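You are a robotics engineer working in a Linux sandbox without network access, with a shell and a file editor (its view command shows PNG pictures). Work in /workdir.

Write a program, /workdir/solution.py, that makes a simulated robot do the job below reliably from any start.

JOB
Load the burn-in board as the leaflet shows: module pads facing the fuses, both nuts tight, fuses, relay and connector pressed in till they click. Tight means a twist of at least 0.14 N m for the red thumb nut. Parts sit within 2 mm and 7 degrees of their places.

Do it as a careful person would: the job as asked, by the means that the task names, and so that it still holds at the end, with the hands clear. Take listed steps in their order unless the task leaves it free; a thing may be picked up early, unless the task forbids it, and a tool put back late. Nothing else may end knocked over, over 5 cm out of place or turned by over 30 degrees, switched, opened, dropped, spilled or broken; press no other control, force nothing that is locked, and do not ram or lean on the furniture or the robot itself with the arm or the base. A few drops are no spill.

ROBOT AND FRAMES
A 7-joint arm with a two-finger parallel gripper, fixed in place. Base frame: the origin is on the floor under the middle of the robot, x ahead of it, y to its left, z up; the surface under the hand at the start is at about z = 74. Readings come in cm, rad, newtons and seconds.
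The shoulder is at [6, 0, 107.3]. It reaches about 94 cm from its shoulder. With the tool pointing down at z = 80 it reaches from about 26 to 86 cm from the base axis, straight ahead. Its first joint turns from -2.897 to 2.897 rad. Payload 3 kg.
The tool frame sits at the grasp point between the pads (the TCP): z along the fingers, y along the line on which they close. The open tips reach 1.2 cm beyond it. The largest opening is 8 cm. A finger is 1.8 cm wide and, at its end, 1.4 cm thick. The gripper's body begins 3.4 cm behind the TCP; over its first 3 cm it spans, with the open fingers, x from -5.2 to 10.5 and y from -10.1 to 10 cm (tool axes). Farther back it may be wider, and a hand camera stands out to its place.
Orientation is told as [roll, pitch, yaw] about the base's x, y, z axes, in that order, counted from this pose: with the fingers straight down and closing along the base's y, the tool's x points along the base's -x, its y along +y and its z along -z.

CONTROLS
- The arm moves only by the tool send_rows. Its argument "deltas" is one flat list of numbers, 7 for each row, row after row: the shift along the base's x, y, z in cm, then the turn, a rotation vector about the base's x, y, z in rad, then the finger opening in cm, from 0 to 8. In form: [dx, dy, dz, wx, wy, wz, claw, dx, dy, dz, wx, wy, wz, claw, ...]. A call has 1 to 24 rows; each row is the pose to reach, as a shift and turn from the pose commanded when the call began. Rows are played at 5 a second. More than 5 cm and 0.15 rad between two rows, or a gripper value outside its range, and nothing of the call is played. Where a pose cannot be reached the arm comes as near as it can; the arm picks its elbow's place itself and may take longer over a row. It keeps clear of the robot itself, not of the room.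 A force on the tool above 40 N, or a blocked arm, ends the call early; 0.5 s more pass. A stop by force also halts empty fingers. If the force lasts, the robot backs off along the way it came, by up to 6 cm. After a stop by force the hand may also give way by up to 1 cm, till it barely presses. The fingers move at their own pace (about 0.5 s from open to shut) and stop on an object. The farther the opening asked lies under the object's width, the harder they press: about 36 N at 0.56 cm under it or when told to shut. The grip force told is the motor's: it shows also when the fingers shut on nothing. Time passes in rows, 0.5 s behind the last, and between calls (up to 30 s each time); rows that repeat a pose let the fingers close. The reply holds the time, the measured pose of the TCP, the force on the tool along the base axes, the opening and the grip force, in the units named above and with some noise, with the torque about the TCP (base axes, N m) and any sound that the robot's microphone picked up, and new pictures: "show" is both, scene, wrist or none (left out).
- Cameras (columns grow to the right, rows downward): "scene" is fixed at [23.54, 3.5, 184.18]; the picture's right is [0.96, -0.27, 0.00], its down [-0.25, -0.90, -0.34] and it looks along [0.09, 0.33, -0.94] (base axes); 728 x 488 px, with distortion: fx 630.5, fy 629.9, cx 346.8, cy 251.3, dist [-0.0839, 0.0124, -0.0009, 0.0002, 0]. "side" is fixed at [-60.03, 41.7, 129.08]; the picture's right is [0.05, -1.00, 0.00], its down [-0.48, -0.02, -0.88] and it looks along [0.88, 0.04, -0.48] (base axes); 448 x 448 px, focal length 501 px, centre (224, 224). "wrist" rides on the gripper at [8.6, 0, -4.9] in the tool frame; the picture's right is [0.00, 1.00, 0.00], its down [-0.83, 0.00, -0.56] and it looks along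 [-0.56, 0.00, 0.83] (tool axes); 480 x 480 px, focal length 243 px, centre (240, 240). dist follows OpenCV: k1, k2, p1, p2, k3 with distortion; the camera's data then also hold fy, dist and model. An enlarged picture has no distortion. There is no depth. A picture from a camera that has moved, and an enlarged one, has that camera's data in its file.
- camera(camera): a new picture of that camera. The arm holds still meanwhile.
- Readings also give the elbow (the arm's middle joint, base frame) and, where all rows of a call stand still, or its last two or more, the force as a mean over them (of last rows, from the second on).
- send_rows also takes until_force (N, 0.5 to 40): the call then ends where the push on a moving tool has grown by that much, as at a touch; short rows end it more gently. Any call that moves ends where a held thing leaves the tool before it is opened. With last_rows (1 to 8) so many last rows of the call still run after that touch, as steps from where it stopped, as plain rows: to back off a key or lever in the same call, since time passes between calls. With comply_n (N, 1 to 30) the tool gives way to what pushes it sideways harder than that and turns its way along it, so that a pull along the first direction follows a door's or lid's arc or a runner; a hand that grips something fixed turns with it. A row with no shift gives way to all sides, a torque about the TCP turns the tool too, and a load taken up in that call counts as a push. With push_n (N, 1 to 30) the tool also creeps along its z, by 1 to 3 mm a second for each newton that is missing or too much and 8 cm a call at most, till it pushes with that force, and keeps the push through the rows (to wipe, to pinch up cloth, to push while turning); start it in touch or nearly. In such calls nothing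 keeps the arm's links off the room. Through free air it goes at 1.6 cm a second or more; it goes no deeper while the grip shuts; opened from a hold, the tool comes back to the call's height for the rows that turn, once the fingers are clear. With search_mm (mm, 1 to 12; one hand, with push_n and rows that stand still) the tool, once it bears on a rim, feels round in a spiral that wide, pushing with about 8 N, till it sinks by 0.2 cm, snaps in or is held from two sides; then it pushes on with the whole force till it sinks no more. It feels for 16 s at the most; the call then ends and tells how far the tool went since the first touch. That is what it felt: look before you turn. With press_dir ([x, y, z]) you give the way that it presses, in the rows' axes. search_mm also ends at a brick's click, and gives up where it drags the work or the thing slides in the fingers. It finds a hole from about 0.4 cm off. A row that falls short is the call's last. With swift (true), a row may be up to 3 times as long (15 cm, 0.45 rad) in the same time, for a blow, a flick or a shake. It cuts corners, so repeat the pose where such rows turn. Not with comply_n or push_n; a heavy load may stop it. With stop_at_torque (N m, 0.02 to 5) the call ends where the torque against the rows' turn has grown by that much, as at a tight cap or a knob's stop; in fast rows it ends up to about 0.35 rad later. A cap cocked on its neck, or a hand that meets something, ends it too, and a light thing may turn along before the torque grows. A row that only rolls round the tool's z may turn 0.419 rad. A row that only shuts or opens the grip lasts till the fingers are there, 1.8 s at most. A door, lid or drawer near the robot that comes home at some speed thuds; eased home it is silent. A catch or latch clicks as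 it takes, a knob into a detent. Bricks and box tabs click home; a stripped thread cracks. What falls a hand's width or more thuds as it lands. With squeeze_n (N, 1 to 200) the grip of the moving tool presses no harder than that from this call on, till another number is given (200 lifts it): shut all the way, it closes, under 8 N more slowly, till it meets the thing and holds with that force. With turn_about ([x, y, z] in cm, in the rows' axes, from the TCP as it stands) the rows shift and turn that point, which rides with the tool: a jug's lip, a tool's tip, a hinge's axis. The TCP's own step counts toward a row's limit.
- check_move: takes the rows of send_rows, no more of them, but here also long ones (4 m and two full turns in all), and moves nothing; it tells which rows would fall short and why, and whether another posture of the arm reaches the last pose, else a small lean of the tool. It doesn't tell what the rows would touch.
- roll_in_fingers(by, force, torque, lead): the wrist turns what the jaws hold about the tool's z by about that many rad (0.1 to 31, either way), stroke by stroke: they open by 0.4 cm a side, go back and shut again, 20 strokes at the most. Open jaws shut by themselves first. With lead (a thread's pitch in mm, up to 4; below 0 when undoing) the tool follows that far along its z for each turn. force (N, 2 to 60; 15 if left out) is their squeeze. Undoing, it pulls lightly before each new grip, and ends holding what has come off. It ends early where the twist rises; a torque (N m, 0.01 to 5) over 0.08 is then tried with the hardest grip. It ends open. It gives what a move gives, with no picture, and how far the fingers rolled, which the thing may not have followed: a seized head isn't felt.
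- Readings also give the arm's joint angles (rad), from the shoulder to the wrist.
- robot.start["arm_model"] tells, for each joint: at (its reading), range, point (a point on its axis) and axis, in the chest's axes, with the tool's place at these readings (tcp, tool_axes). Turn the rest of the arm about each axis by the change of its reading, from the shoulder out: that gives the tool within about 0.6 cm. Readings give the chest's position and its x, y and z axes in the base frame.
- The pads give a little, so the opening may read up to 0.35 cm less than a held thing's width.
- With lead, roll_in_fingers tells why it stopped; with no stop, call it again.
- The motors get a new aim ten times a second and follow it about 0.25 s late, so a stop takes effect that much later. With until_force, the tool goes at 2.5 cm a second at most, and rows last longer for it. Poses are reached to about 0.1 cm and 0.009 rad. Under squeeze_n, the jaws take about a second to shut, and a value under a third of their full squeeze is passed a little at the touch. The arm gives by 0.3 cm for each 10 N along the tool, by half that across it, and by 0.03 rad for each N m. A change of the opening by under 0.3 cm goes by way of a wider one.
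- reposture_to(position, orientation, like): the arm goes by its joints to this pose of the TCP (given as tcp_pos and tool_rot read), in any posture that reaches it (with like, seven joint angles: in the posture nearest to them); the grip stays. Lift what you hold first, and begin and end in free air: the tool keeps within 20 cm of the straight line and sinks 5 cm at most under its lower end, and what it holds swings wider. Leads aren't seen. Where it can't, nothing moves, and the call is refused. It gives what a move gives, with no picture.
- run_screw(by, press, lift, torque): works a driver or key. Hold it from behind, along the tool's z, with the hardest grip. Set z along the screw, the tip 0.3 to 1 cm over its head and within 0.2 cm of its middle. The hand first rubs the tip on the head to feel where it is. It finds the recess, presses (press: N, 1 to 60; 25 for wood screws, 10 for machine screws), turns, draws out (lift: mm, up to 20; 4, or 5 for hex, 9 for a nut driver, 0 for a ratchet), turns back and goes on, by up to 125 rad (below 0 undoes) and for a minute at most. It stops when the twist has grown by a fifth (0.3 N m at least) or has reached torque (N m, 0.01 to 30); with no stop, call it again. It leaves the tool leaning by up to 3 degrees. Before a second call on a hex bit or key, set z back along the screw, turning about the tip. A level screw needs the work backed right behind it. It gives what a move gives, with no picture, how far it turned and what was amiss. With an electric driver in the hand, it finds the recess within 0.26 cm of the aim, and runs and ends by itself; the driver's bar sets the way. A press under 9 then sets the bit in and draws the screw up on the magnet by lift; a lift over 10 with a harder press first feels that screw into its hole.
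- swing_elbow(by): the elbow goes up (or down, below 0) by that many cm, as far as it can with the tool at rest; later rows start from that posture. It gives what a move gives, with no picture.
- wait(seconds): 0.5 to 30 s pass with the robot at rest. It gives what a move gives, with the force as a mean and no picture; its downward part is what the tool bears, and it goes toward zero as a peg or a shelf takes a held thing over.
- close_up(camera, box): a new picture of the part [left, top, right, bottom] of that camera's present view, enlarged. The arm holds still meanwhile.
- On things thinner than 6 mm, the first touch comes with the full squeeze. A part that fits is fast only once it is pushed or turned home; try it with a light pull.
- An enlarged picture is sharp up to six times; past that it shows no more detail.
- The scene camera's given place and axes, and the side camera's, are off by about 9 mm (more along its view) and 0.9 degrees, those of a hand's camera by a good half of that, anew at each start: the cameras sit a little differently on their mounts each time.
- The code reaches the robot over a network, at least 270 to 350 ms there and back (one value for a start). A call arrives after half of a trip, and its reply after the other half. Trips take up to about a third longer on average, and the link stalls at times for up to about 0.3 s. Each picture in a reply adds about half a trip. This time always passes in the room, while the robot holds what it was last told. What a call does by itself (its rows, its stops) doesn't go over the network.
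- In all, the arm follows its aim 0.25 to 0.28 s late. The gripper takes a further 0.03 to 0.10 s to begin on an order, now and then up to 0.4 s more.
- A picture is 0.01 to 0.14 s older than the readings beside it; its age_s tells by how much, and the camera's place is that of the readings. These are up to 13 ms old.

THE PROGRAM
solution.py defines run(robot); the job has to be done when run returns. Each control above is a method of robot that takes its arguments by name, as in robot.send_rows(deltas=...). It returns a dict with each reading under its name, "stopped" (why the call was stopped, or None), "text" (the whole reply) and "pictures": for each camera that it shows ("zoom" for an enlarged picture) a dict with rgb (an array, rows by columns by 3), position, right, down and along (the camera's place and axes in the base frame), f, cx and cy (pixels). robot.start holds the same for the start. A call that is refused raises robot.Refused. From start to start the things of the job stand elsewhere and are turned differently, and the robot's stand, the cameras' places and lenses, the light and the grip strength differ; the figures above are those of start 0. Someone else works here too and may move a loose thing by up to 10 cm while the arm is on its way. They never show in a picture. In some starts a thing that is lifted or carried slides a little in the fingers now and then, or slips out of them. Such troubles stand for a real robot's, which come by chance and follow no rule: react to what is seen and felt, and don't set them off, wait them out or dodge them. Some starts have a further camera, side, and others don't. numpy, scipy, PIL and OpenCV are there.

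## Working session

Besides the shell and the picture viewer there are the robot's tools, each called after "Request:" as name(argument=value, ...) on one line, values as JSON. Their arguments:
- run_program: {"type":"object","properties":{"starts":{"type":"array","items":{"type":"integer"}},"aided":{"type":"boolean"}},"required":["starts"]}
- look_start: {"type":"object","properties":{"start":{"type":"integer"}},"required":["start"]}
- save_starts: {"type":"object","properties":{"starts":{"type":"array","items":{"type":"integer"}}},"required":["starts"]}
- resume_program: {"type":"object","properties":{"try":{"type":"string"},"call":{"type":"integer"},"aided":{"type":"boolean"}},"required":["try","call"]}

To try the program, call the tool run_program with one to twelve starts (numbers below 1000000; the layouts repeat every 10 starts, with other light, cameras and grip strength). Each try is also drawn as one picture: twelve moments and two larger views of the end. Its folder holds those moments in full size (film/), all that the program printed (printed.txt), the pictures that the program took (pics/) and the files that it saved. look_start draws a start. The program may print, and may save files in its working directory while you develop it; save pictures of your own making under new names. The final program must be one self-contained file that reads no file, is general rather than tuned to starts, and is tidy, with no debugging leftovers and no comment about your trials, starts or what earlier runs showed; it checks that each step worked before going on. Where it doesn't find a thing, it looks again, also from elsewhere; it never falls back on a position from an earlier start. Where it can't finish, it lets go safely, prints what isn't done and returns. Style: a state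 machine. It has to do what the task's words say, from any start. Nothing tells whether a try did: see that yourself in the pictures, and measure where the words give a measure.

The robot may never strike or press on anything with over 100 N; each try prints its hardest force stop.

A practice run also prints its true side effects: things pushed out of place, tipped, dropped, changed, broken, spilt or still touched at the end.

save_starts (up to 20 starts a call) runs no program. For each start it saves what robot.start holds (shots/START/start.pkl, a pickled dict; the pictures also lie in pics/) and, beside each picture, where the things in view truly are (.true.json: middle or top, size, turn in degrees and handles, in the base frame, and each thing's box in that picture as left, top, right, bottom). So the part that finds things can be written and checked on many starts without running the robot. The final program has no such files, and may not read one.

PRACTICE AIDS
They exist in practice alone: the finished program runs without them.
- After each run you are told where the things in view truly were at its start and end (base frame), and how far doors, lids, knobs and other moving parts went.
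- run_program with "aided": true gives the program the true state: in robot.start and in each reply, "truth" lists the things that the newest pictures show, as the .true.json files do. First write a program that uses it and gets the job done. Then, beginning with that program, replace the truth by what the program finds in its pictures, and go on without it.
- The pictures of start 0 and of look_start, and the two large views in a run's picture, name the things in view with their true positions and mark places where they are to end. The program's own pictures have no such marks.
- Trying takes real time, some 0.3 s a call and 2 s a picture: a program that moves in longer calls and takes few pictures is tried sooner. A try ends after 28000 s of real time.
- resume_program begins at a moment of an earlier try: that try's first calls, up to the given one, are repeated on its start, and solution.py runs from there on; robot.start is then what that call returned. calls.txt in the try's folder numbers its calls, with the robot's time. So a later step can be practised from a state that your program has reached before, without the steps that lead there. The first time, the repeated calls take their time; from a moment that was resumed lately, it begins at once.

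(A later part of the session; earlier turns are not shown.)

```bash
cd /workdir; cat src/50_job.py
```

```text
# ----------------------------------------------------------------------------------------- job

# Stations for the hand camera: its place in the board's frame, and the hand's yaw, pitch and roll.
OVERVIEW = ((0, -13, 43), 0, 0.2, 0)
CALIBRATION = [((0, 0, 30), 0, 0.55, 0), ((-14, -3, 24), -1.4, 0, 0), ((-16, -14, 28), 0, 0, 0),
               ((0, -10, 26), 0, 0, -0.5), ((0, -9, 17), 0, 0, 0), ((0, -10, 26), 0, 0, 0.5),
               ((16, -14, 28), 0, 0, 0), ((14, -3, 24), 1.4, 0, 0)]
# Where a part is to lie in the tool's frame for the first and for the second of its close-ups.
CLOSE_UPS = [[(7, 0, 11), (4, 7, 11), (4, -7, 11)], [(0, 0, 6), (0, 0, 10)]]
PLATE_WEIGHT = 2.2
NUT_LEAD = 0.1
NUT_GRIP, NUT_OPENING = 1.45, 3.0  # the TCP's height over a nut's foot, and the opening that clears the nut
STROKE, STROKE_START = 5.3, -3.4  # the longest turn of a nut in one grip, and the last joint's angle before it
PRESS_FORCES = (22, 32)
LIGHT_PINCH = 3
TRIES_A_STEP = 10


class Setback(Exception):
    """Something has not worked; the job goes on by freeing the hand and looking again."""


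class Job:
    """The state machine: each state is a method that acts and returns the next state."""

    def __init__(self, robot):
        self.arm = Arm(robot)
        self.world = self.planner = None
        self.done = {}  # the parts that are set in, by the slot's name
        self.slot = self.part = self.move = self.seat = None
        self.held = None  # the pose, in the tool's frame, of the part in the hand
        self.taken_at = None  # the tool's pose when it closed on that part
        self.onward = None  # the state that follows the pick
        self.tries = self.surveys = 0

    def run(self, state):
        while state:
            try:
                state = state()
            except (Setback, self.arm.robot.Refused) as setback:
                print(f"{self.slot.name if self.slot else 'setting up'}: {setback}")
                self.tries += 1
                state = self.recover if self.tries < 2 * TRIES_A_STEP else self.finish

    # ---- getting about

    def replan(self, but=None):
        self.planner = Planner(self.arm.kinematics, self.world.terrain(but))

    @property
    def holding(self):
        return self.held is not None and self.arm.width > self.move.hold.width - 0.6

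    def check(self, stopped):
        """Make sure that a move has run to its end, with the part still in the hand."""
        if self.held is not None and not self.holding:
            raise Setback("the part has slipped out of the fingers")
        if stopped:
            raise Setback(stopped)

    def travel(self, goal):
        """Take the tool through free air to a pose."""
        arm, joints = self.arm, self.planner.joints(goal)
        if joints is None:
            raise Setback("out of reach")
        cargo = () if self.held is None else self.held @ self.part.kind.points
        start, end = arm.waypoint(arm.aim, arm.joints), arm.waypoint(goal, joints)
        self.check(arm.through(self.planner.route(start, end, cargo)))
        if np.abs(arm.pose.step_to(goal) * (1, 1, 1, 15, 15, 15)).max() > 1.2:
            raise Setback("the arm fell short")

    def view_from(self, point, poses):
        pose = self.planner.vantage(point, poses)
        if pose is None:
            raise Setback("no place to look from")
        if self.held is None:
            self.arm.opening = 8.0
        self.travel(pose)

    def come_down(self, goal, height):
        """Line the open fingers up at a height over a pose, and lower them to it by feel."""
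        arm, above = self.arm, goal.raised(height)
        self.check(arm.line(above, 1.0))
        arm.settle(above, 0.08)
        if not arm.shift(goal.pos[2] + 0.3 - arm.pose.pos[2], 0.5, until_force=4):
            arm.shift(goal.pos[2] - arm.pose.pos[2] - 0.05, 0.2, until_force=3)
        if arm.pose.pos[2] - goal.pos[2] > 0.25:
            raise Setback("the fingers came down on something")

    def go_to_station(self, eye, yaw, pitch, roll, subject=(0, 0, 0)):
        board = self.world.board
        rot = tool_rotation(heading(board.rot[:, 1]) + yaw) @ turn((roll, pitch, 0))
        self.view_from(board @ subject, [Pose(board @ eye - rot @ CAMERA.pos, rot)])

    # ---- states: finding things

    def find_board(self):
        """Find the board roughly, in the scene picture or else by looking round from the hand."""
        score, board = spot_board(View(self.arm.robot.camera(camera="scene")["pictures"]["scene"]))
        guesses = [board] if score > 0.2 else []
        guesses += [flat_pose(6 + 50 * np.cos(azimuth), 50 * np.sin(azimuth), TABLE_GUESS + 8, azimuth - np.pi / 2)
                    for azimuth in (0, 0.8, -0.8, 1.6, -1.6)]
        for guess in guesses:
            self.world = World(guess)
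            self.replan()
            self.go_to_station(*OVERVIEW)
            view = self.arm.look()
            score, board = spot_board(view)
            if score > 0.3:
                self.world = World(board)
                self.arm.gain = self.arm.gain * white_balance(view, board)
                return self.calibrate
        raise Setback("the board is not in sight")

    def calibrate(self):
        """Work out how the hand camera sits, from views of the board."""
        self.replan()
        views = []
        for station in CALIBRATION:
            self.go_to_station(*station)
            views.append(self.arm.look(self.world.board.pos, 16))
        result = calibrate(views, self.world.board)
        if result is None:
            raise Setback("the camera could not be calibrated")
        self.arm.mount, self.world = result[0], World(result[1])
        return self.survey

    def survey(self):
        """Look over the whole table, each time from other places, and find all that is loose."""
        world, arm, round_ = self.world, self.arm, self.surveys
        self.surveys += 1
        self.replan()
        self.go_to_station(*OVERVIEW)
        views = [arm.look()]
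        if not world.find_board(views[0]):
            raise Setback("the board is not where it was")
        if self.done:
            views.append(arm.look(world.board.pos, 15))
        for x in (-28, 28):
            aside = (0, 9, -9)[round_ % 3]
            self.go_to_station((x + aside, -7, 45 - abs(aside)), aside * 0.04, 0.25, 0, (x, 0, 0))
            views.append(arm.look())
            views += [arm.look(world.board @ (x + dx, y, -1), 18) for dx in (-14, 14) for y in (-12, 13)]
        if not world.find_fixtures(views):
            raise Setback("a tray or the leaflet is not in sight")
        world.parts = [part for part in world.parts if part.installed]
        world.find_parts(views)
        world.find_clutter(views)
        return self.choose

    def look_nearby(self):
        """Look for a part round the place where it was last seen."""
        place = self.world.ground.floor(self.part.middle)
        if self.part in self.world.parts:
            self.world.parts.remove(self.part)
        self.replan()
        rot = tool_rotation(self.arm.kinematics.azimuth(place))
        self.view_from(place, [Pose(place - rot @ (0, 0, 28), rot)])
        self.world.find_parts([self.arm.look(), self.arm.look(place, 14)])
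        return self.survey if self.world.missing(self.part.kind) else self.choose

    # ---- states: one part after the other

    def targets(self):
        """The poses that the part may have in its slot."""
        seat = self.world.board @ self.slot.pose
        if self.slot.kind is HOOD:
            module = self.done[self.slot.name.replace("hood", "module")]
            seat = Pose(np.r_[(module.pose @ (LENS, 0, 2))[:2], seat.pos[2]], seat.rot)
        return [(seat @ same, 0) for same in self.slot.kind.symmetries]

    def plan(self, part, staging):
        """The best move for a part into the slot, or else, if allowed, to a better place."""
        self.replan(but=part)
        kind, facing = part.kind, self.arm.aim.rot[:, 0]
        move, self.onward = self.planner.plan(kind, part.pose, self.targets(), facing, kind.max_lean), self.carry
        if not move and kind in FUSES.values():
            move, self.onward = self.planner.pinching(kind, part.pose, self.targets()), self.swing_upright
        if not move and staging:
            move, self.onward = self.planner.staging(kind, part.pose, facing), self.lay_down
        return move

    def choose(self):
        """Take the leaflet's next step, and the part that is easiest to get for it."""
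        slot = next((slot for slot in STEPS if slot.name not in self.done), None)
        self.part = None
        if slot is not self.slot:
            self.slot, self.tries = slot, 0
        if slot is None or self.tries >= TRIES_A_STEP:
            return self.finish
        if isinstance(slot, Twist):
            return self.reach_nut
        choices = []
        for part in self.world.loose(slot.kind):
            move = self.plan(part, staging=False)
            choices.append(((move.cost if move else 10) + 3 * part.troubles, len(choices), part, move))
            if choices[-1][0] < 0.5:
                break
        if not choices:
            self.tries += 1
            return self.survey
        self.part, self.move = min(choices)[2:]
        return self.inspect

    def inspect(self):
        """Place the part exactly from two close-ups, and plan its move."""
        part, arm = self.part, self.arm
        yaw = lean_and_yaw((part.pose @ self.move.grasp).rot)[1] if self.move else arm.kinematics.azimuth(part.middle)
        rot, radius = tool_rotation(yaw), part.kind.shape.radius
        self.replan()
        views = []
        for offsets in CLOSE_UPS:
            self.view_from(part.middle, [Pose(part.middle - rot @ (offset + EZ * (radius - 1.5)), rot) for offset in offsets])
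            views.append(arm.look(part.middle, radius + 2))
        if not self.world.locate(part, views):
            self.world.refuted.append(part)
            raise Setback("the part is not where it was seen")
        self.move = self.plan(part, staging=True)
        if not self.move:
            raise Setback("no room to take the part")
        self.seat = self.world.board.inv @ self.move.target
        return self.pick

    def pick(self):
        """Come down round the part, close on it and lift it."""
        arm, part, hold = self.arm, self.part, self.move.hold
        goal = part.pose @ self.move.grasp
        height = (part.pose @ part.kind.points)[:, 2].max() + 0.8 - (goal @ finger_points(hold.width))[:, 2].min()
        self.replan()
        arm.opening = hold.width + PLAY
        self.travel(goal.raised(height + 1.5))
        self.come_down(goal, height)
        arm.grip(0)
        if not -0.45 < arm.width - hold.width < 0.2:
            raise Setback(f"the fingers closed to {arm.width:.2f} cm, not on the part")
        self.taken_at = arm.pose
        held = arm.pose.inv @ part.pose
        held = held.swung(align(held.rot @ hold.axis, EY * np.sign(held.rot[1] @ hold.axis)), held @ hold.centre)
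        self.held = held.shifted(-EY * (held @ hold.centre)[1])
        self.replan(but=part)
        self.check(arm.shift(2.0, 0.7))
        return self.work_loose if self.overloaded() else self.onward

    def overloaded(self):
        """Whether more than the part hangs on the fingers."""
        arm, weight = self.arm, EZ * PLATE_WEIGHT * (self.part.kind is PLATE)
        if np.linalg.norm(arm.force + weight) < 1.4:
            return False
        arm.call("wait", seconds=0.5)
        return np.linalg.norm(arm.force + weight) > 1.2

    def work_loose(self):
        """Prise off a part that has caught on something, by rocking it over one finger tip."""
        arm, down = self.arm, self.taken_at
        for dip in (0.5, -0.5, 0.8, -0.8):
            rocked = down.swung(turn(down.rot[:, 0] * dip / (arm.width / 2 + 1.4)), down @ (EZ * TIP))
            if self.planner.terrain.intrusion(rocked @ HAND, 0.8) > 0:
                continue
            arm.line(down, 0.5, until_force=8)
            arm.line(rocked, 0.1, until_force=20)
            self.check(arm.line(arm.aim.raised(0.6), 0.2))
            self.check(arm.line(down.raised(1.5), 0.4, until_force=15))
            if not self.overloaded():
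                return self.onward
        self.set_down(down)
        raise Setback("the part is caught on something")

    def lay_down(self):
        """Lay the part down at a better place."""
        self.travel((self.move.target @ self.held.inv).raised(3))
        self.look_in_hand()
        self.set_down(self.move.target @ self.held.inv)
        self.tries += 0.5
        return self.choose

    def look_in_hand(self):
        """See how the part sits in the fingers; gives the picture."""
        arm, part = self.arm, self.part
        view = arm.look(arm.pose @ self.held @ part.kind.shape.middle, max(part.kind.shape.radius + 1, 5.5))
        part.pose = view.tool @ self.held
        if not self.world.locate_in_hand(part, view):
            raise Setback("the part does not sit well in the fingers")
        self.held = view.tool.inv @ part.pose
        return view

    def set_down(self, goal):
        """Lower the held part till it touches, about at a pose of the tool, and let it go."""
        arm = self.arm
        if not arm.line(arm.aim.nudged(arm.pose.step_to(goal.raised(0.5))), 0.5, until_force=3):
            arm.settle(goal.raised(0.5), 0.15)
            arm.shift(-1.5, 0.15, until_force=2)
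        self.let_go()

    def let_go(self):
        arm = self.arm
        self.part.pose, self.held = arm.pose @ self.held, None
        arm.grip(self.move.hold.width + PLAY)
        self.check(arm.play([arm.aim.raised(height) for height in (0.4, 0.9, 1.5, 3, 5.5)]))

    def swing_upright(self):
        """Hook the fuse's blade under the plate's edge, and draw it round that till it points down."""
        arm, world, part = self.arm, self.world, self.part
        blade = np.sign(self.held.rot[0, 2])
        rot = world.board.rot @ np.c_[-blade * EY, -blade * EX, -EZ]

        def station(y, z):
            return Pose(world.board @ (PLATE_EDGE + (0, y, z)) - rot @ (self.held @ PIVOT), rot)

        self.travel(station(*SWING[0]).raised(1.5))
        if not world.track_board(self.look_in_hand()):
            raise Setback("the board is not where it was")
        arm.play([arm.aim.nudged(arm.pose.step_to(station(*SWING[0])))], squeeze_n=LIGHT_PINCH)
        for y, z in SWING[1:]:
            self.check(arm.line(station(y, z), 0.3, until_force=8))
        arm.play([arm.aim] * 2, squeeze_n=200)
        self.held = self.held.swung(align(self.held.rot[:, 2], -EZ), self.held @ PIVOT)
        return self.carry

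    def carry(self):
        """Bring the part over its slot, and see how it sits in the hand and where the board is."""
        self.travel(self.seated.raised(self.slot.depth + 3))
        self.check(self.arm.shift(-1.5, 0.8))
        return self.insert if self.world.track_board(self.look_in_hand()) else self.follow_board

    def follow_board(self):
        """Find the board again, with the part still in the hand."""
        self.tries += 1
        self.go_to_station(*OVERVIEW)
        if self.tries > TRIES_A_STEP or not self.world.find_board(self.arm.look()):
            raise Setback("the board is not in sight")
        self.replan(but=self.part)
        return self.carry

    @property
    def seated(self):
        """The tool's pose with the held part in its slot."""
        return self.world.board @ self.seat @ self.held.inv

    def insert(self):
        """Lower the part into its slot, feeling for the mouth if it does not go straight in."""
        arm, slot, seated = self.arm, self.slot, self.seated
        mouth = seated.raised(slot.depth + 0.3)
        self.check(arm.line(arm.aim.nudged(arm.pose.step_to(mouth)), 0.5, until_force=5))
        arm.settle(mouth, 0.08 if slot.kind.round else 0.05, tries=3)
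        arm.heard = ""
        arm.shift(seated.pos[2] - 0.2 - arm.pose.pos[2], 0.2, until_force=5)
        self.check(None)
        if arm.pose.pos[2] - seated.pos[2] > slot.entered:
            arm.play([arm.aim] * 4, push_n=8, search_mm=4, press_dir=[0, 0, -1])
        if arm.pose.pos[2] - seated.pos[2] > slot.entered:
            raise Setback("the part does not go in")
        if slot.kind is NUT:
            return self.start_nut
        if slot.clicks:
            return self.press
        self.let_go()
        return self.verify

    def start_nut(self):
        """Leave the nut standing on its stud, with the open fingers round it."""
        arm, nut = self.arm, self.part
        nut.pose, self.held = arm.pose @ self.held, None
        arm.grip(NUT_OPENING)
        self.check(arm.line(Pose(nut.pose.pos + EZ * NUT_GRIP, tool_rotation(lean_and_yaw(arm.aim.rot)[1])), 0.5))
        if self.nut_gap(nut) > 0.9:
            raise Setback("the nut has not gone onto its stud")
        self.world.install(nut)
        self.done[self.slot.name] = nut
        return self.choose

    def nut_gap(self, nut):
        """See how far a nut stands over the plate, looking from the front of the board."""
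        arm, world = self.arm, self.world
        yaw = nearest_turn(heading(world.board.rot[:, 1]), arm.kinematics.azimuth(nut.middle))
        swing = yaw - arm.waypoint(arm.aim, arm.joints).yaw
        if abs(swing) > 0.6:
            self.check(arm.roll(swing, NUT_OPENING))
        view = arm.look(nut.middle, 5.5)
        world.track_board(view)
        seat = min((world.board @ (x, y, PLATE_TOP) for x, y in STUDS), key=lambda seat: np.linalg.norm(seat - nut.middle))
        start = Pose(np.r_[seat[:2], max(nut.pose.pos[2], seat[2])], world.board.rot)
        freedom = np.array([FREE[2], np.r_[view.tool.rot[:, 1], 0, 0, 0]])
        pose, share = fit([view], NUT.shape, start, freedom, (0.5, 0.3, 0.15, 0.07), world.things(but=nut))
        print("gap", round(pose.pos[2] - seat[2], 3), share)
        if share < 0.3:
            raise Setback("the nut is not seen on its stud")
        nut.pose = pose
        return pose.pos[2] - seat[2]

    def reach_nut(self):
        """Put the open fingers round a nut on its stud, unless they are there."""
        arm, nut = self.arm, self.done[self.slot.nut]
        if np.linalg.norm(arm.pose.pos - nut.pose.pos - EZ * NUT_GRIP) > 0.5:
            rot = tool_rotation(heading(self.world.board.rot[:, 1]))
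            arm.opening = NUT_OPENING
            self.replan()
            self.travel(Pose(nut.pose.pos + EZ * (NUT_GRIP + 2.5), rot))
            self.nut_gap(nut)
            self.come_down(Pose(nut.pose.pos + EZ * NUT_GRIP, rot), 1.5)
        return self.run_down

    def run_down(self):
        """Spin the nut down its stud, stroke by stroke, till it all but touches the plate."""
        arm, nut = self.arm, self.done[self.slot.nut]
        gap = (self.world.board.inv @ nut.pose.pos)[2] - PLATE_TOP
        for _ in range(4):
            if gap < 0.07:
                return self.tighten
            angle = (gap - (0.1 if gap > 0.3 else 0.03)) / NUT_LEAD * 2 * np.pi
            strokes = int(np.ceil(angle / STROKE))
            for _ in range(strokes):
                self.check(arm.roll(min(arm.joints[6] - STROKE_START, STROKE + 0.3), NUT_OPENING))
                nut.pose = nut.pose.raised(-NUT_LEAD * angle / strokes / (2 * np.pi))
                astray = nut.pose.pos + EZ * NUT_GRIP - arm.pose.pos
                if arm.roll(-angle / strokes, 0, shift=0.7 * astray, stop_at_torque=0.12):
                    break
            before, gap = gap, self.nut_gap(nut)
            if before - gap < 0.2 * (before - 0.1):
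                break
        raise Setback("the nut does not run down")

    def tighten(self):
        """Turn the nut on till the twist has risen to the step's torque, and draw the hand off."""
        arm, nut = self.arm, self.done[self.slot.nut]
        stopped = "torque asked"
        if self.slot.torque:
            self.check(arm.roll(arm.joints[6] + 1.6, NUT_OPENING))
            reading = arm.call("roll_in_fingers", by=12, lead=10 * NUT_LEAD, torque=self.slot.torque)
            print(reading["text"])
            stopped = reading["stopped"] or ""
        self.check(arm.shift(3.5, 1.5))
        if "torque asked" not in stopped:
            raise Setback("the nut is not tight yet")
        self.done[self.slot.name] = nut
        return self.choose

    def press(self):
        """Press the part home till it clicks."""
        arm = self.arm
        for force in PRESS_FORCES:
            arm.shift(-1.6, 0.2, until_force=force)
            print(arm.reading["text"])
            if "click" in arm.heard:
                break
        arm.shift(0.5, 0.1, until_force=2)
        self.let_go()
        return self.verify

    def verify(self):
        """See that the part sits in its slot."""
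        world, part = self.world, self.part
        view = self.arm.look(part.middle, max(part.kind.shape.radius + 1, 5.5))
        world.track_board(view)
        seat = world.board @ self.seat
        part.pose, share = fit([view], part.kind.shape, seat, SLIDING, others=world.things(but=part))
        part.snap = f"{(seat.step_to(part.pose)[:3] @ world.board.rot).round(2)}"
        part.share = share
        if share < 0.35 or part.kind.difference(seat, part.pose)[0] > 0.25:
            raise Setback("the part does not sit in its place")
        world.install(part)
        self.done[self.slot.name] = part
        return self.choose

    # ---- states: clearing up

    def recover(self):
        """Draw the hand up, put back what it still holds, and look again."""
        arm = self.arm
        if self.holding and not arm.shift(2.5, 0.3, until_force=6):
            return self.put_back
        if self.held is not None:
            self.part.pose, self.held = arm.pose @ self.held, None
        if arm.opening < arm.width + 0.1 and arm.width > 0.2:
            arm.grip(arm.width + PLAY)
        arm.shift(4, 0.8, until_force=10)
        if self.slot is None:
            return self.survey if self.surveys else self.find_board
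        if self.part is None:
            return self.survey
        self.part.troubles += 1
        return self.look_nearby

    def put_back(self):
        """Put the part back where it was taken from."""
        self.travel(self.taken_at.raised(3))
        self.set_down(self.taken_at)
        self.part.troubles += 1
        return self.look_nearby

    def finish(self):
        """Draw the hand away and tell what is not done."""
        self.arm.shift(5)
        for slot in STEPS:
            if slot.name not in self.done:
                print(f"not done: {slot.name}")


def run(robot):
    job = Job(robot)
    job.run(job.find_board)
```

```bash
cd /workdir; cat src/10_geometry.py src/20_models.py
```

```text
"""Load the burn-in board: modules, hoods, plate, nuts, fuses, relay and connector.

Lengths are in cm, angles in rad, forces in N.  The hand camera is calibrated on the board and
the fingers; every part is then found by fitting a small solid model to close-ups, checked in the
hand, set in by feel and checked in its place.  The job runs as a state machine (class Job).
"""
from collections import namedtuple
from functools import lru_cache

import cv2
import numpy as np
from scipy.optimize import least_squares
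from scipy.spatial.transform import Rotation

# ------------------------------------------------------------------------------------ geometry

EX, EY, EZ = np.eye(3)
DEG = np.pi / 180


def turn(vector):
    """The rotation matrix of a rotation vector."""
    return cv2.Rodrigues(np.asarray(vector, float))[0]


def turn_vector(rot):
    return Rotation.from_matrix(rot).as_rotvec()


def unit(vector):
    return vector / np.maximum(np.linalg.norm(vector, axis=-1, keepdims=True), 1e-9)


def angle_between(a, b):
    return float(np.arccos(np.clip(unit(a) @ unit(b), -1, 1)))


def align(a, b):
    """The smallest rotation that takes direction a to direction b."""
    return turn(unit(np.cross(a, b)) * angle_between(a, b))


def heading(vector):
    return float(np.arctan2(vector[1], vector[0]))


def tilt(rot):
    """How far a frame's z leans from straight up."""
    return angle_between(rot[:, 2], EZ)


def ramp(value, zero, one):
    return np.clip((value - zero) / (one - zero), 0, 1)


class Pose:
    """A rigid transform; `pose @ x` takes another pose, a point or rows of points."""

    def __init__(self, pos=(0, 0, 0), rot=None):
        self.pos = np.array(pos, float)
        self.rot = np.eye(3) if rot is None else np.array(rot, float)

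    def __matmul__(self, other):
        if isinstance(other, Pose):
            return Pose(self.pos + self.rot @ other.pos, self.rot @ other.rot)
        return np.asarray(other, float) @ self.rot.T + self.pos

    @property
    def inv(self):
        return Pose(-self.pos @ self.rot, self.rot.T)

    def shifted(self, shift):
        return Pose(self.pos + shift, self.rot)

    def raised(self, height):
        return self.shifted(EZ * height)

    def nudged(self, step):
        """Shifted by step[:3] and turned about its own origin by step[3:], in the outer axes."""
        return Pose(self.pos + step[:3], turn(step[3:6]) @ self.rot)

    def swung(self, rot, point):
        """Turned by rot about a point."""
        return Pose(point + rot @ (self.pos - point), rot @ self.rot)

    def step_to(self, other):
        return np.r_[other.pos - self.pos, turn_vector(other.rot @ self.rot.T)]


def flat_pose(x, y, z, yaw=0.0):
    return Pose((x, y, z), turn(EZ * yaw))


Piece = namedtuple("Piece", "colour x y half_x half_y low high round")


def box(colour, x, y, size_x, size_y, low, high):
    return Piece(colour, x, y, size_x / 2, size_y / 2, low, high, False)


def rod(colour, x, y, diameter, low, high):
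    return Piece(colour, x, y, diameter / 2, diameter / 2, low, high, True)


class Shape:
    """A rigid thing made of upright boxes and rods, each of one colour."""

    SIDES = 32

    def __init__(self, *pieces):
        self.pieces = pieces
        self.colours = sorted({piece.colour for piece in pieces} - {""})
        self.corners, self.planes, edges, faces = [], [], [], []
        for piece in pieces:
            ring = self._ring(piece)
            low = np.c_[ring, np.full(len(ring), piece.low)]
            high = np.c_[ring, np.full(len(ring), piece.high)]
            next_low, next_high = np.roll(low, -1, 0), np.roll(high, -1, 0)
            side = unit(np.cross(next_low - low, EZ))
            up = np.tile(EZ, (len(ring), 1))
            edges += [np.stack(ends, 1) for ends in ((low, next_low), (high, next_high), (low, high))]
            faces += [np.stack(pair, 1) for pair in ((side, -up), (side, up), (side, np.roll(side, 1, 0)))]
            self.corners.append(np.r_[low, high])
            self.planes.append((np.r_[side, [EZ, -EZ]], np.r_[(side * low).sum(1), piece.high, -piece.low]))
        self.edges, self.faces = np.concatenate(edges), np.concatenate(faces)
        self.points = np.concatenate(self.corners)
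        self.splits = np.cumsum([len(corners) for corners in self.corners])[:-1]
        self.middle = (self.points.min(0) + self.points.max(0)) / 2
        self.radius = np.linalg.norm(self.points - self.middle, axis=1).max()
        self.centres = np.array([corners.mean(0) for corners in self.corners])
        self.radii = np.array([np.linalg.norm(corners[0] - corners.mean(0)) for corners in self.corners])

    def _ring(self, piece):
        if piece.round:
            around = np.arange(self.SIDES) * 2 * np.pi / self.SIDES
            ring = np.c_[np.cos(around), np.sin(around)]
        else:
            ring = np.array([(1, -1), (1, 1), (-1, 1), (-1, -1)])
        return ring * (piece.half_x, piece.half_y) + (piece.x, piece.y)

    def contour(self, eye, spacing):
        """Evenly spaced (edge, fraction) samples of the pieces' outlines as seen from eye."""
        facing = np.einsum("efk,ek->ef", self.faces, eye - self.edges[:, 0]) > 0
        edges = np.flatnonzero(facing[:, 0] != facing[:, 1])
        lengths = np.linalg.norm(self.edges[edges, 1] - self.edges[edges, 0], axis=1)
        ends = np.cumsum(lengths)
        along = np.arange(spacing / 2, ends[-1], spacing)
        which = np.searchsorted(ends, along)
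        return edges[which], 1 - (ends[which] - along) / lengths[which]

    def on_edges(self, edges, fractions):
        start, end = self.edges[edges, 0], self.edges[edges, 1]
        return start + (end - start) * fractions[:, None]

    def entry(self, index, origins, rays):
        """How far along each ray a piece begins; infinite where the ray misses it."""
        normals, offsets = self.planes[index]
        slope = rays @ normals.T
        slope[np.abs(slope) < 1e-9] = 1e-9
        crossing = (offsets - origins @ normals.T) / slope
        enter = np.where(slope < 0, crossing, 0).max(-1)
        return np.where(enter < np.where(slope > 0, crossing, np.inf).min(-1), enter, np.inf)

    def cast(self, eye, rays):
        """For each ray the distance to the first piece that it meets, and that piece's colour."""
        nearest = np.full(len(rays), np.inf)
        colours = np.full(len(rays), "", object)
        offsets = self.centres - eye
        passing = (offsets ** 2).sum(1) - np.maximum(rays @ offsets.T, 0).max(0, initial=0) ** 2
        for index in np.flatnonzero(passing < self.radii ** 2):
            enter = self.entry(index, eye, rays)
            first = enter < nearest
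            nearest[first], colours[first] = enter[first], self.pieces[index].colour
        return nearest, colours

    def surface(self, spacing):
        """Points all over the pieces' surfaces."""
        found = []
        for piece, centre in zip(self.pieces, self.centres):
            half = np.array([piece.half_x, piece.half_y, (piece.high - piece.low) / 2])
            steps = [np.linspace(-1, 1, int(np.ceil(2 * size / spacing)) + 1) for size in half]
            grid = np.stack(np.meshgrid(*steps), -1).reshape(-1, 3)
            grid = grid[np.abs(grid).max(1) == 1]
            if piece.round:
                grid[:, :2] = unit(grid[:, :2]) * np.abs(grid[:, :2]).max(1, keepdims=True)
            found.append(centre + grid * half)
        return np.concatenate(found)

    def distance(self, points):
        """How far the points, in the shape's own frame, lie outside it (below 0 inside)."""
        nearest = np.full(len(points), np.inf)
        for piece in self.pieces:
            dx, dy = np.abs(points[:, 0] - piece.x), np.abs(points[:, 1] - piece.y)
            dz = np.maximum(piece.low - points[:, 2], points[:, 2] - piece.high)
            if piece.round:
                gaps = np.c_[np.hypot(dx, dy) - piece.half_x, dz]
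            else:
                gaps = np.c_[dx - piece.half_x, dy - piece.half_y, dz]
            outside = np.linalg.norm(np.maximum(gaps, 0), axis=1)
            nearest = np.minimum(nearest, outside + np.minimum(gaps.max(1), 0))
        return nearest


# -------------------------------------------------------------------------------------- models
# The board's frame lies in the middle of its top: x to the right, y away from the fuses.
# A part's frame lies in the middle of its foot, turned as the leaflet shows it on the board.

TABLE_GUESS = 74.0
BOARD_HEIGHT = 1.42
SOCKETS = [(x, y) for y in (5.4, 0.2) for x in (-6.6, -0.4, 5.8)]
STUDS = [(-10.8, 2.8), (10.8, 2.8)]
FUSE_HOLDERS = {"purple": -9.8, "orange": -5.8, "red": -1.8}
RELAY_HOLDER, LOOP_HOLDER, HOLDER_ROW = 3.6, 9.2, -5.6
STUD_TOP, PLATE_TOP = 5.48, 4.27
LENS = 0.35  # how far a module's lens sits off its middle
TIP, PAD = 1.2, 1.8  # from the TCP to the finger tips, and the side of a finger's square pad

BOARD = Shape(
    box("", 0, 0, 26.8, 17.2, -BOARD_HEIGHT, -0.25),
    box("green", 0, 0, 26.18, 16.57, -0.25, 0),
    *[box("cream", x, y, 4.1, 2.92, 0, 0.69) for x, y in SOCKETS],
    *[box("black", x, HOLDER_ROW, 2.2, 0.88, 0, 0.87) for x in FUSE_HOLDERS.values()],
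    box("black", RELAY_HOLDER, HOLDER_ROW, 2.65, 2.06, 0, 0.8),
    box("green", LOOP_HOLDER, HOLDER_ROW, 3.0, 1.28, 0, 0.9),
    *[rod("", x, y, 1.1, 0, 0.5) for x, y in STUDS],
    *[rod("", x, y, 0.6, 0.5, STUD_TOP) for x, y in STUDS])


def frame(colour, x, y, size_x, size_y, wall, low, high):
    """Four walls round a rectangle of the given outer size."""
    return [*(box(colour, x + side * (size_x - wall) / 2, y, wall, size_y, low, high) for side in (-1, 1)),
            *(box(colour, x, y + side * (size_y - wall) / 2, size_x, wall, low, high) for side in (-1, 1))]


def tray(size_x, *fittings):
    return Shape(box("", 0, 0, size_x, 26, 0, 0.5), *frame("", 0, 0, size_x, 26, 0.4, 0.5, 1.0), LABEL, *fittings)


LABEL = box("yellow", 0, -11.9, 6.2, 1.0, 0.5, 0.51)
LEFT_TRAY = tray(
    19.6,
    *[wall for x in (-5.8, 0, 5.8) for y in (4.0, 9.2) for wall in frame("black", x, y, 4, 2.8, 0.18, 0.5, 0.78)],
    *[rod("black", x, y, 0.96, 0.5, 1.0) for x in (-5.8, 0, 5.8) for y in (-2.2, -7.6)])
RIGHT_TRAY = tray(
    26.2,
    *[box("black", x, -2.2, 2.14, 0.82, 0.5, 1.33) for x in (-9.2, -4.2, 0.8)],
    box("black", 7.2, -2.2, 2.5, 1.9, 0.5, 1.37), box("black", 7.2, -8, 3.1, 1.4, 0.5, 1.38),
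    *[rod("black", x, -8, 0.48, 0.5, 1.0) for x in (-8, -1.6)],
    *[box("black", x, 7.7, 0.78, 6.55, 0.5, 1.4) for x in (-7, 7)])
LEAFLET = Shape(box("cream", 0, 15, 42, 30, -0.3, 0))
LEAFLET_FOOT = Shape(box("cream", 0, 1.5, 42, 3, -0.3, 0))

# What stands round the board, the piece of it to look for, and about where to begin looking.
FIXTURES = [(LEFT_TRAY, LEFT_TRAY, Pose((-25.5, -1.5, -BOARD_HEIGHT))),
            (RIGHT_TRAY, RIGHT_TRAY, Pose((29, -1.5, -BOARD_HEIGHT))),
            (LEAFLET, LEAFLET_FOOT, Pose((2, 17, 0.55 - BOARD_HEIGHT), turn(EX * 60.3 * DEG)))]


class Hold:
    """A block of a part that the pads can bear on, closing along one of its axes, at some cost.

    With a `yaw` it is a strip down the side of an upright cylinder.
    """

    def __init__(self, axis, centre, size, cost=0.0, yaw=None):
        self.round = yaw is not None
        axes = turn(EZ * (yaw or 0.0)).T
        self.axis, self.across, self.centre, self.width, self.cost = axes[axis], axes[axis - 1], centre, size[axis], cost
        steps = [[0] if index == axis else np.linspace(-0.46, 0.46, 12) for index in range(3)]
        self.face = centre + np.stack(np.meshgrid(*steps), -1).reshape(-1, 3) * size @ axes
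        self.area = np.prod(size) / self.width

    def cover(self, tool):
        """The share of its face that lies between the pads, for a tool pose in the part's frame."""
        local = tool.inv @ self.face
        return np.mean((np.abs(local[:, 0]) < PAD / 2) & (np.abs(local[:, 2] - TIP + PAD / 2) < PAD / 2))


class Kind:
    """A kind of part: how it looks, how it can lie and how it can be held.

    `cues` are the colours that give it away, `downs` its directions that can point down when it
    rests (the usual one first), `symmetry` how often in a turn it looks the same, `max_lean` the
    most that the hand may lean when it sets the part in, `contrast` how well it usually stands out,
    `clearance` the room to leave under the finger tips, `sway` how far it may lean when it is let go.
    """

    def __init__(self, name, count, shape, cues, downs, holds, symmetry,
                 max_lean=20, contrast=0.8, clearance=0.2, sway=20):
        self.name, self.count, self.shape, self.cues, self.holds = name, count, shape, cues, holds
        self.max_lean, self.contrast, self.clearance, self.sway = max_lean * DEG, contrast, clearance, sway * DEG
        self.round = symmetry > 2
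        self.spins = [Pose(rot=turn(EZ * 2 * np.pi * step / symmetry)) for step in range(symmetry)]
        flip = Pose(2 * shape.middle, turn(EX * np.pi))
        self.symmetries = self.spins + [spin @ flip for spin in self.spins if self.round]
        self.points = shape.surface(0.5)
        self.rests = [align(np.array(down, float), -EZ) if down[2] < 1 else flip.rot for down in downs]

    def resting(self, rot, point):
        """The pose, turned as rot, that rests on a point with its middle over it."""
        middle = rot @ self.shape.middle
        return Pose(point - np.r_[middle[:2], (self.shape.points @ rot[2]).min()], rot)

    def swayed(self, pose, rot):
        """A resting pose tipped over by a rotation, so that it still touches the same surface."""
        return self.resting(rot @ pose.rot, np.r_[(pose @ self.shape.middle)[:2], (pose @ self.shape.points)[:, 2].min()])

    def yaws(self, rest, step):
        """The yaws that make a difference to the part in a rest."""
        upright = abs(rest[2, 2]) > 0.99
        span = 2 * np.pi / len(self.spins) if upright else np.pi if self.round else 2 * np.pi
        return [0.0] if upright and self.round else np.arange(0, span - 0.01, step)

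    def squared(self, pose, along):
        """A round part's pose spun so that its x is level, and `along` if the part stands on end."""
        if not self.round:
            return pose
        axis = pose.rot[:, 2] * np.copysign(1, pose.rot[2, 2])
        level = unit(np.cross(EZ, axis) if axis[2] < 0.98 else along - axis * (axis @ along))
        rot = np.c_[level, np.cross(axis, level), axis]
        return Pose(pose @ self.shape.middle - rot @ self.shape.middle, rot)

    def difference(self, a, b):
        """How far two poses lie apart, in cm and rad, for all that can be seen of the part."""
        shift = np.linalg.norm(a @ self.shape.middle - b @ self.shape.middle)
        if self.round:
            return shift, float(np.arccos(min(abs(a.rot[:, 2] @ b.rot[:, 2]), 1)))
        return shift, min(np.linalg.norm((a @ same).step_to(b)[3:]) for same in self.symmetries)


def block(low, high, size_x, size_y, cost_x=0.0, cost_y=0.0):
    """The holds across a block; a cost of None leaves one out."""
    centre, size = EZ * (low + high) / 2, np.array([size_x, size_y, high - low])
    return [Hold(axis, centre, size, cost) for axis, cost in enumerate((cost_x, cost_y)) if cost is not None]


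def barrel(low, high, diameter, x=0.0, cost=0.0):
    """The holds across a cylinder."""
    centre, size = np.array([x, 0, (low + high) / 2]), np.array([diameter, 0.5, high - low])
    return [Hold(0, centre, size, cost, yaw) for yaw in np.arange(0, 180, 30) * DEG]


ANY_FACE = [-EZ, EY, EX, EZ]


def fuse(colour):
    shape = Shape(box("metal", 0, 0, 1.43, 0.2, 0, 0.64), box(colour, 0, 0, 1.89, 0.46, 0.64, 1.88))
    lengthwise = Hold(2, EZ * 0.94, np.array([1.43, 0.4, 1.88]), 2.0)
    return Kind(f"{colour} fuse", 1, shape, [colour], [EY, EX, EZ], [*block(0.64, 1.88, 1.89, 0.46), lengthwise], 2,
                contrast=0.6, clearance=0.02, sway=35)


MODULE = Kind("module", 6, Shape(
    box("dark green", 0, 0, 3.39, 2.17, 0, 0.29), box("white", 0, 0, 3.26, 2.03, 0.29, 1.15),
    box("dark green", -1.055, -0.49, 0.97, 0.83, 1.15, 1.19), box("black", 1.43, 0.29, 0.35, 0.78, 1.15, 1.29),
    rod("black", LENS, 0, 1.6, 1.15, 1.43), rod("metal", LENS, 0, 1.6, 1.43, 1.65),
    rod("black", LENS, 0, 1.48, 1.65, 1.71), rod("black", LENS, 0, 1.0, 1.71, 2.61)),
    ["black", "dark green"], [-EZ, (0, 1, 0.08), (0, -1, 0.08), (1, 0, 0.08), (-1, 0, 0.08), (-0.7, 0, 0.7), (0.88, 0, 0.48)],
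    block(0.29, 1.15, 3.26, 2.03, cost_x=0.6), 1, max_lean=30, contrast=0.35, clearance=0.15)
HOOD = Kind("hood", 6, Shape(rod("black", 0, 0, 1.5, 0, 1.78)),
            ["black"], [-EZ, EY], barrel(0, 1.78, 1.5), 12)
PLATE = Kind("plate", 1, Shape(
    box("blue", 0, 0, 24, 7.8, 0, 0.5), box("black", 0, 0, 8.9, 1.28, 0.5, 2.15),
    *[rod("black", x, y, 0.76, 0.49, 0.501) for x in (-6.2, 0, 6.2) for y in (-2.6, 2.6)],
    *[rod("black", x, 0, 0.68, 0.49, 0.501) for x in (-10.8, 10.8)]),
    ["blue"], [-EZ], block(1.5, 2.15, 8.9, 1.28, cost_x=None), 2, contrast=0.6)
NUT = Kind("nut", 2, Shape(rod("red", 0, 0, 2.21, 0.075, 1.35), rod("red", 0, 0, 2.06, 0, 1.425),
                           rod("metal", 0, 0, 0.67, -0.001, 1.426)),
           ["red"], [-EZ, EY], barrel(0, 1.4, 2.2), 12)
FUSES = {colour: fuse(colour) for colour in FUSE_HOLDERS}
RELAY = Kind("relay", 1, Shape(box("black", 0, 0, 1.55, 1.05, 0, 0.73), box("yellow", 0, 0, 2.54, 1.92, 0.73, 3.19)),
             ["yellow"], ANY_FACE, block(0.73, 3.19, 2.54, 1.92), 2, sway=6)
CONNECTOR = Kind("connector", 1, Shape(box("green", 0, 0, 2.36, 0.63, 0, 0.85),
                                       box("green", 0, 0, 2.95, 1.36, 0.85, 2.59)),
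                 ["green"], ANY_FACE, block(0.85, 2.59, 2.95, 1.36), 2, sway=3)
KINDS = [PLATE, MODULE, HOOD, NUT, *FUSES.values(), RELAY, CONNECTOR]


# A place on the board: the part's pose there, how far above that it meets the mouth, from which
# height on it has surely gone in, and whether it has to be pressed home.
Slot = namedtuple("Slot", "name kind pose depth entered clicks", defaults=[False])
# A turn of a nut up to a torque.  The plate rocks on the hoods, so the nuts are drawn up in turns.
Twist = namedtuple("Twist", "name nut torque")
STEPS = [
    *[Slot(f"module {number}", MODULE, Pose((x, y, 0.28)), 0.41, 0.2) for number, (x, y) in enumerate(SOCKETS, 1)],
    *[Slot(f"hood {number}", HOOD, Pose((x + LENS, y, 1.99)), 0.9, 0.3) for number, (x, y) in enumerate(SOCKETS, 1)],
    Slot("plate", PLATE, Pose((0, 2.8, 3.77)), STUD_TOP - 3.77, 0.4),
    Slot("nut 1", NUT, Pose((*STUDS[0], PLATE_TOP)), STUD_TOP - PLATE_TOP, 0.9), Twist("running nut 1 down", "nut 1", 0),
    Slot("nut 2", NUT, Pose((*STUDS[1], PLATE_TOP)), STUD_TOP - PLATE_TOP, 0.9), Twist("running nut 2 down", "nut 2", 0.06),
    Twist("tightening nut 1", "nut 1", 0.2), Twist("tightening nut 2", "nut 2", 0.2),
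    *[Slot(f"{colour} fuse", FUSES[colour], Pose((x, HOLDER_ROW, 0.23)), 0.64, 0.45, True)
      for colour, x in FUSE_HOLDERS.items()],
    Slot("relay", RELAY, Pose((RELAY_HOLDER, HOLDER_ROW, 0.07)), 0.73, 0.5, True),
    Slot("connector", CONNECTOR, Pose((LOOP_HOLDER, HOLDER_ROW, 0.05)), 0.85, 0.6, True)]


# A fuse that lies flat is pinched by its top end and swung upright round the plate's front edge.
# Its pivot, the tool's pose in its frame, and the pivot's way as (y, z) from the lower rim of that edge.
PIVOT = np.array([0, 0, 1.44])
PINCH = Pose((0, 0.99, 1.9), np.c_[EZ, -EX, -EY])
PLATE_EDGE = np.array([-3.15, -1.1, 3.77])
SWING = [(-2.2, 1.0), (-2.2, -0.4), (-1.05, -0.4), (-1.0, 0.3), (-0.75, 1.1), (-0.1, 1.55), (-1.0, 1.6)]


def fingers(width):
    """The two fingers, in the tool's frame, at a given opening."""
    return Shape(*[piece for side in (-1, 1) for piece in (
        box("", 0, side * (width / 2 + 0.7), PAD, 1.4, TIP - PAD, TIP),
        box("", 0, side * (width / 2 + 1.4), 2.0, 1.2, -1.6, -0.6),
        box("", 0, side * (width / 2 + 2.0), 2.2, 1.5, -3.4, -1.6))])
```

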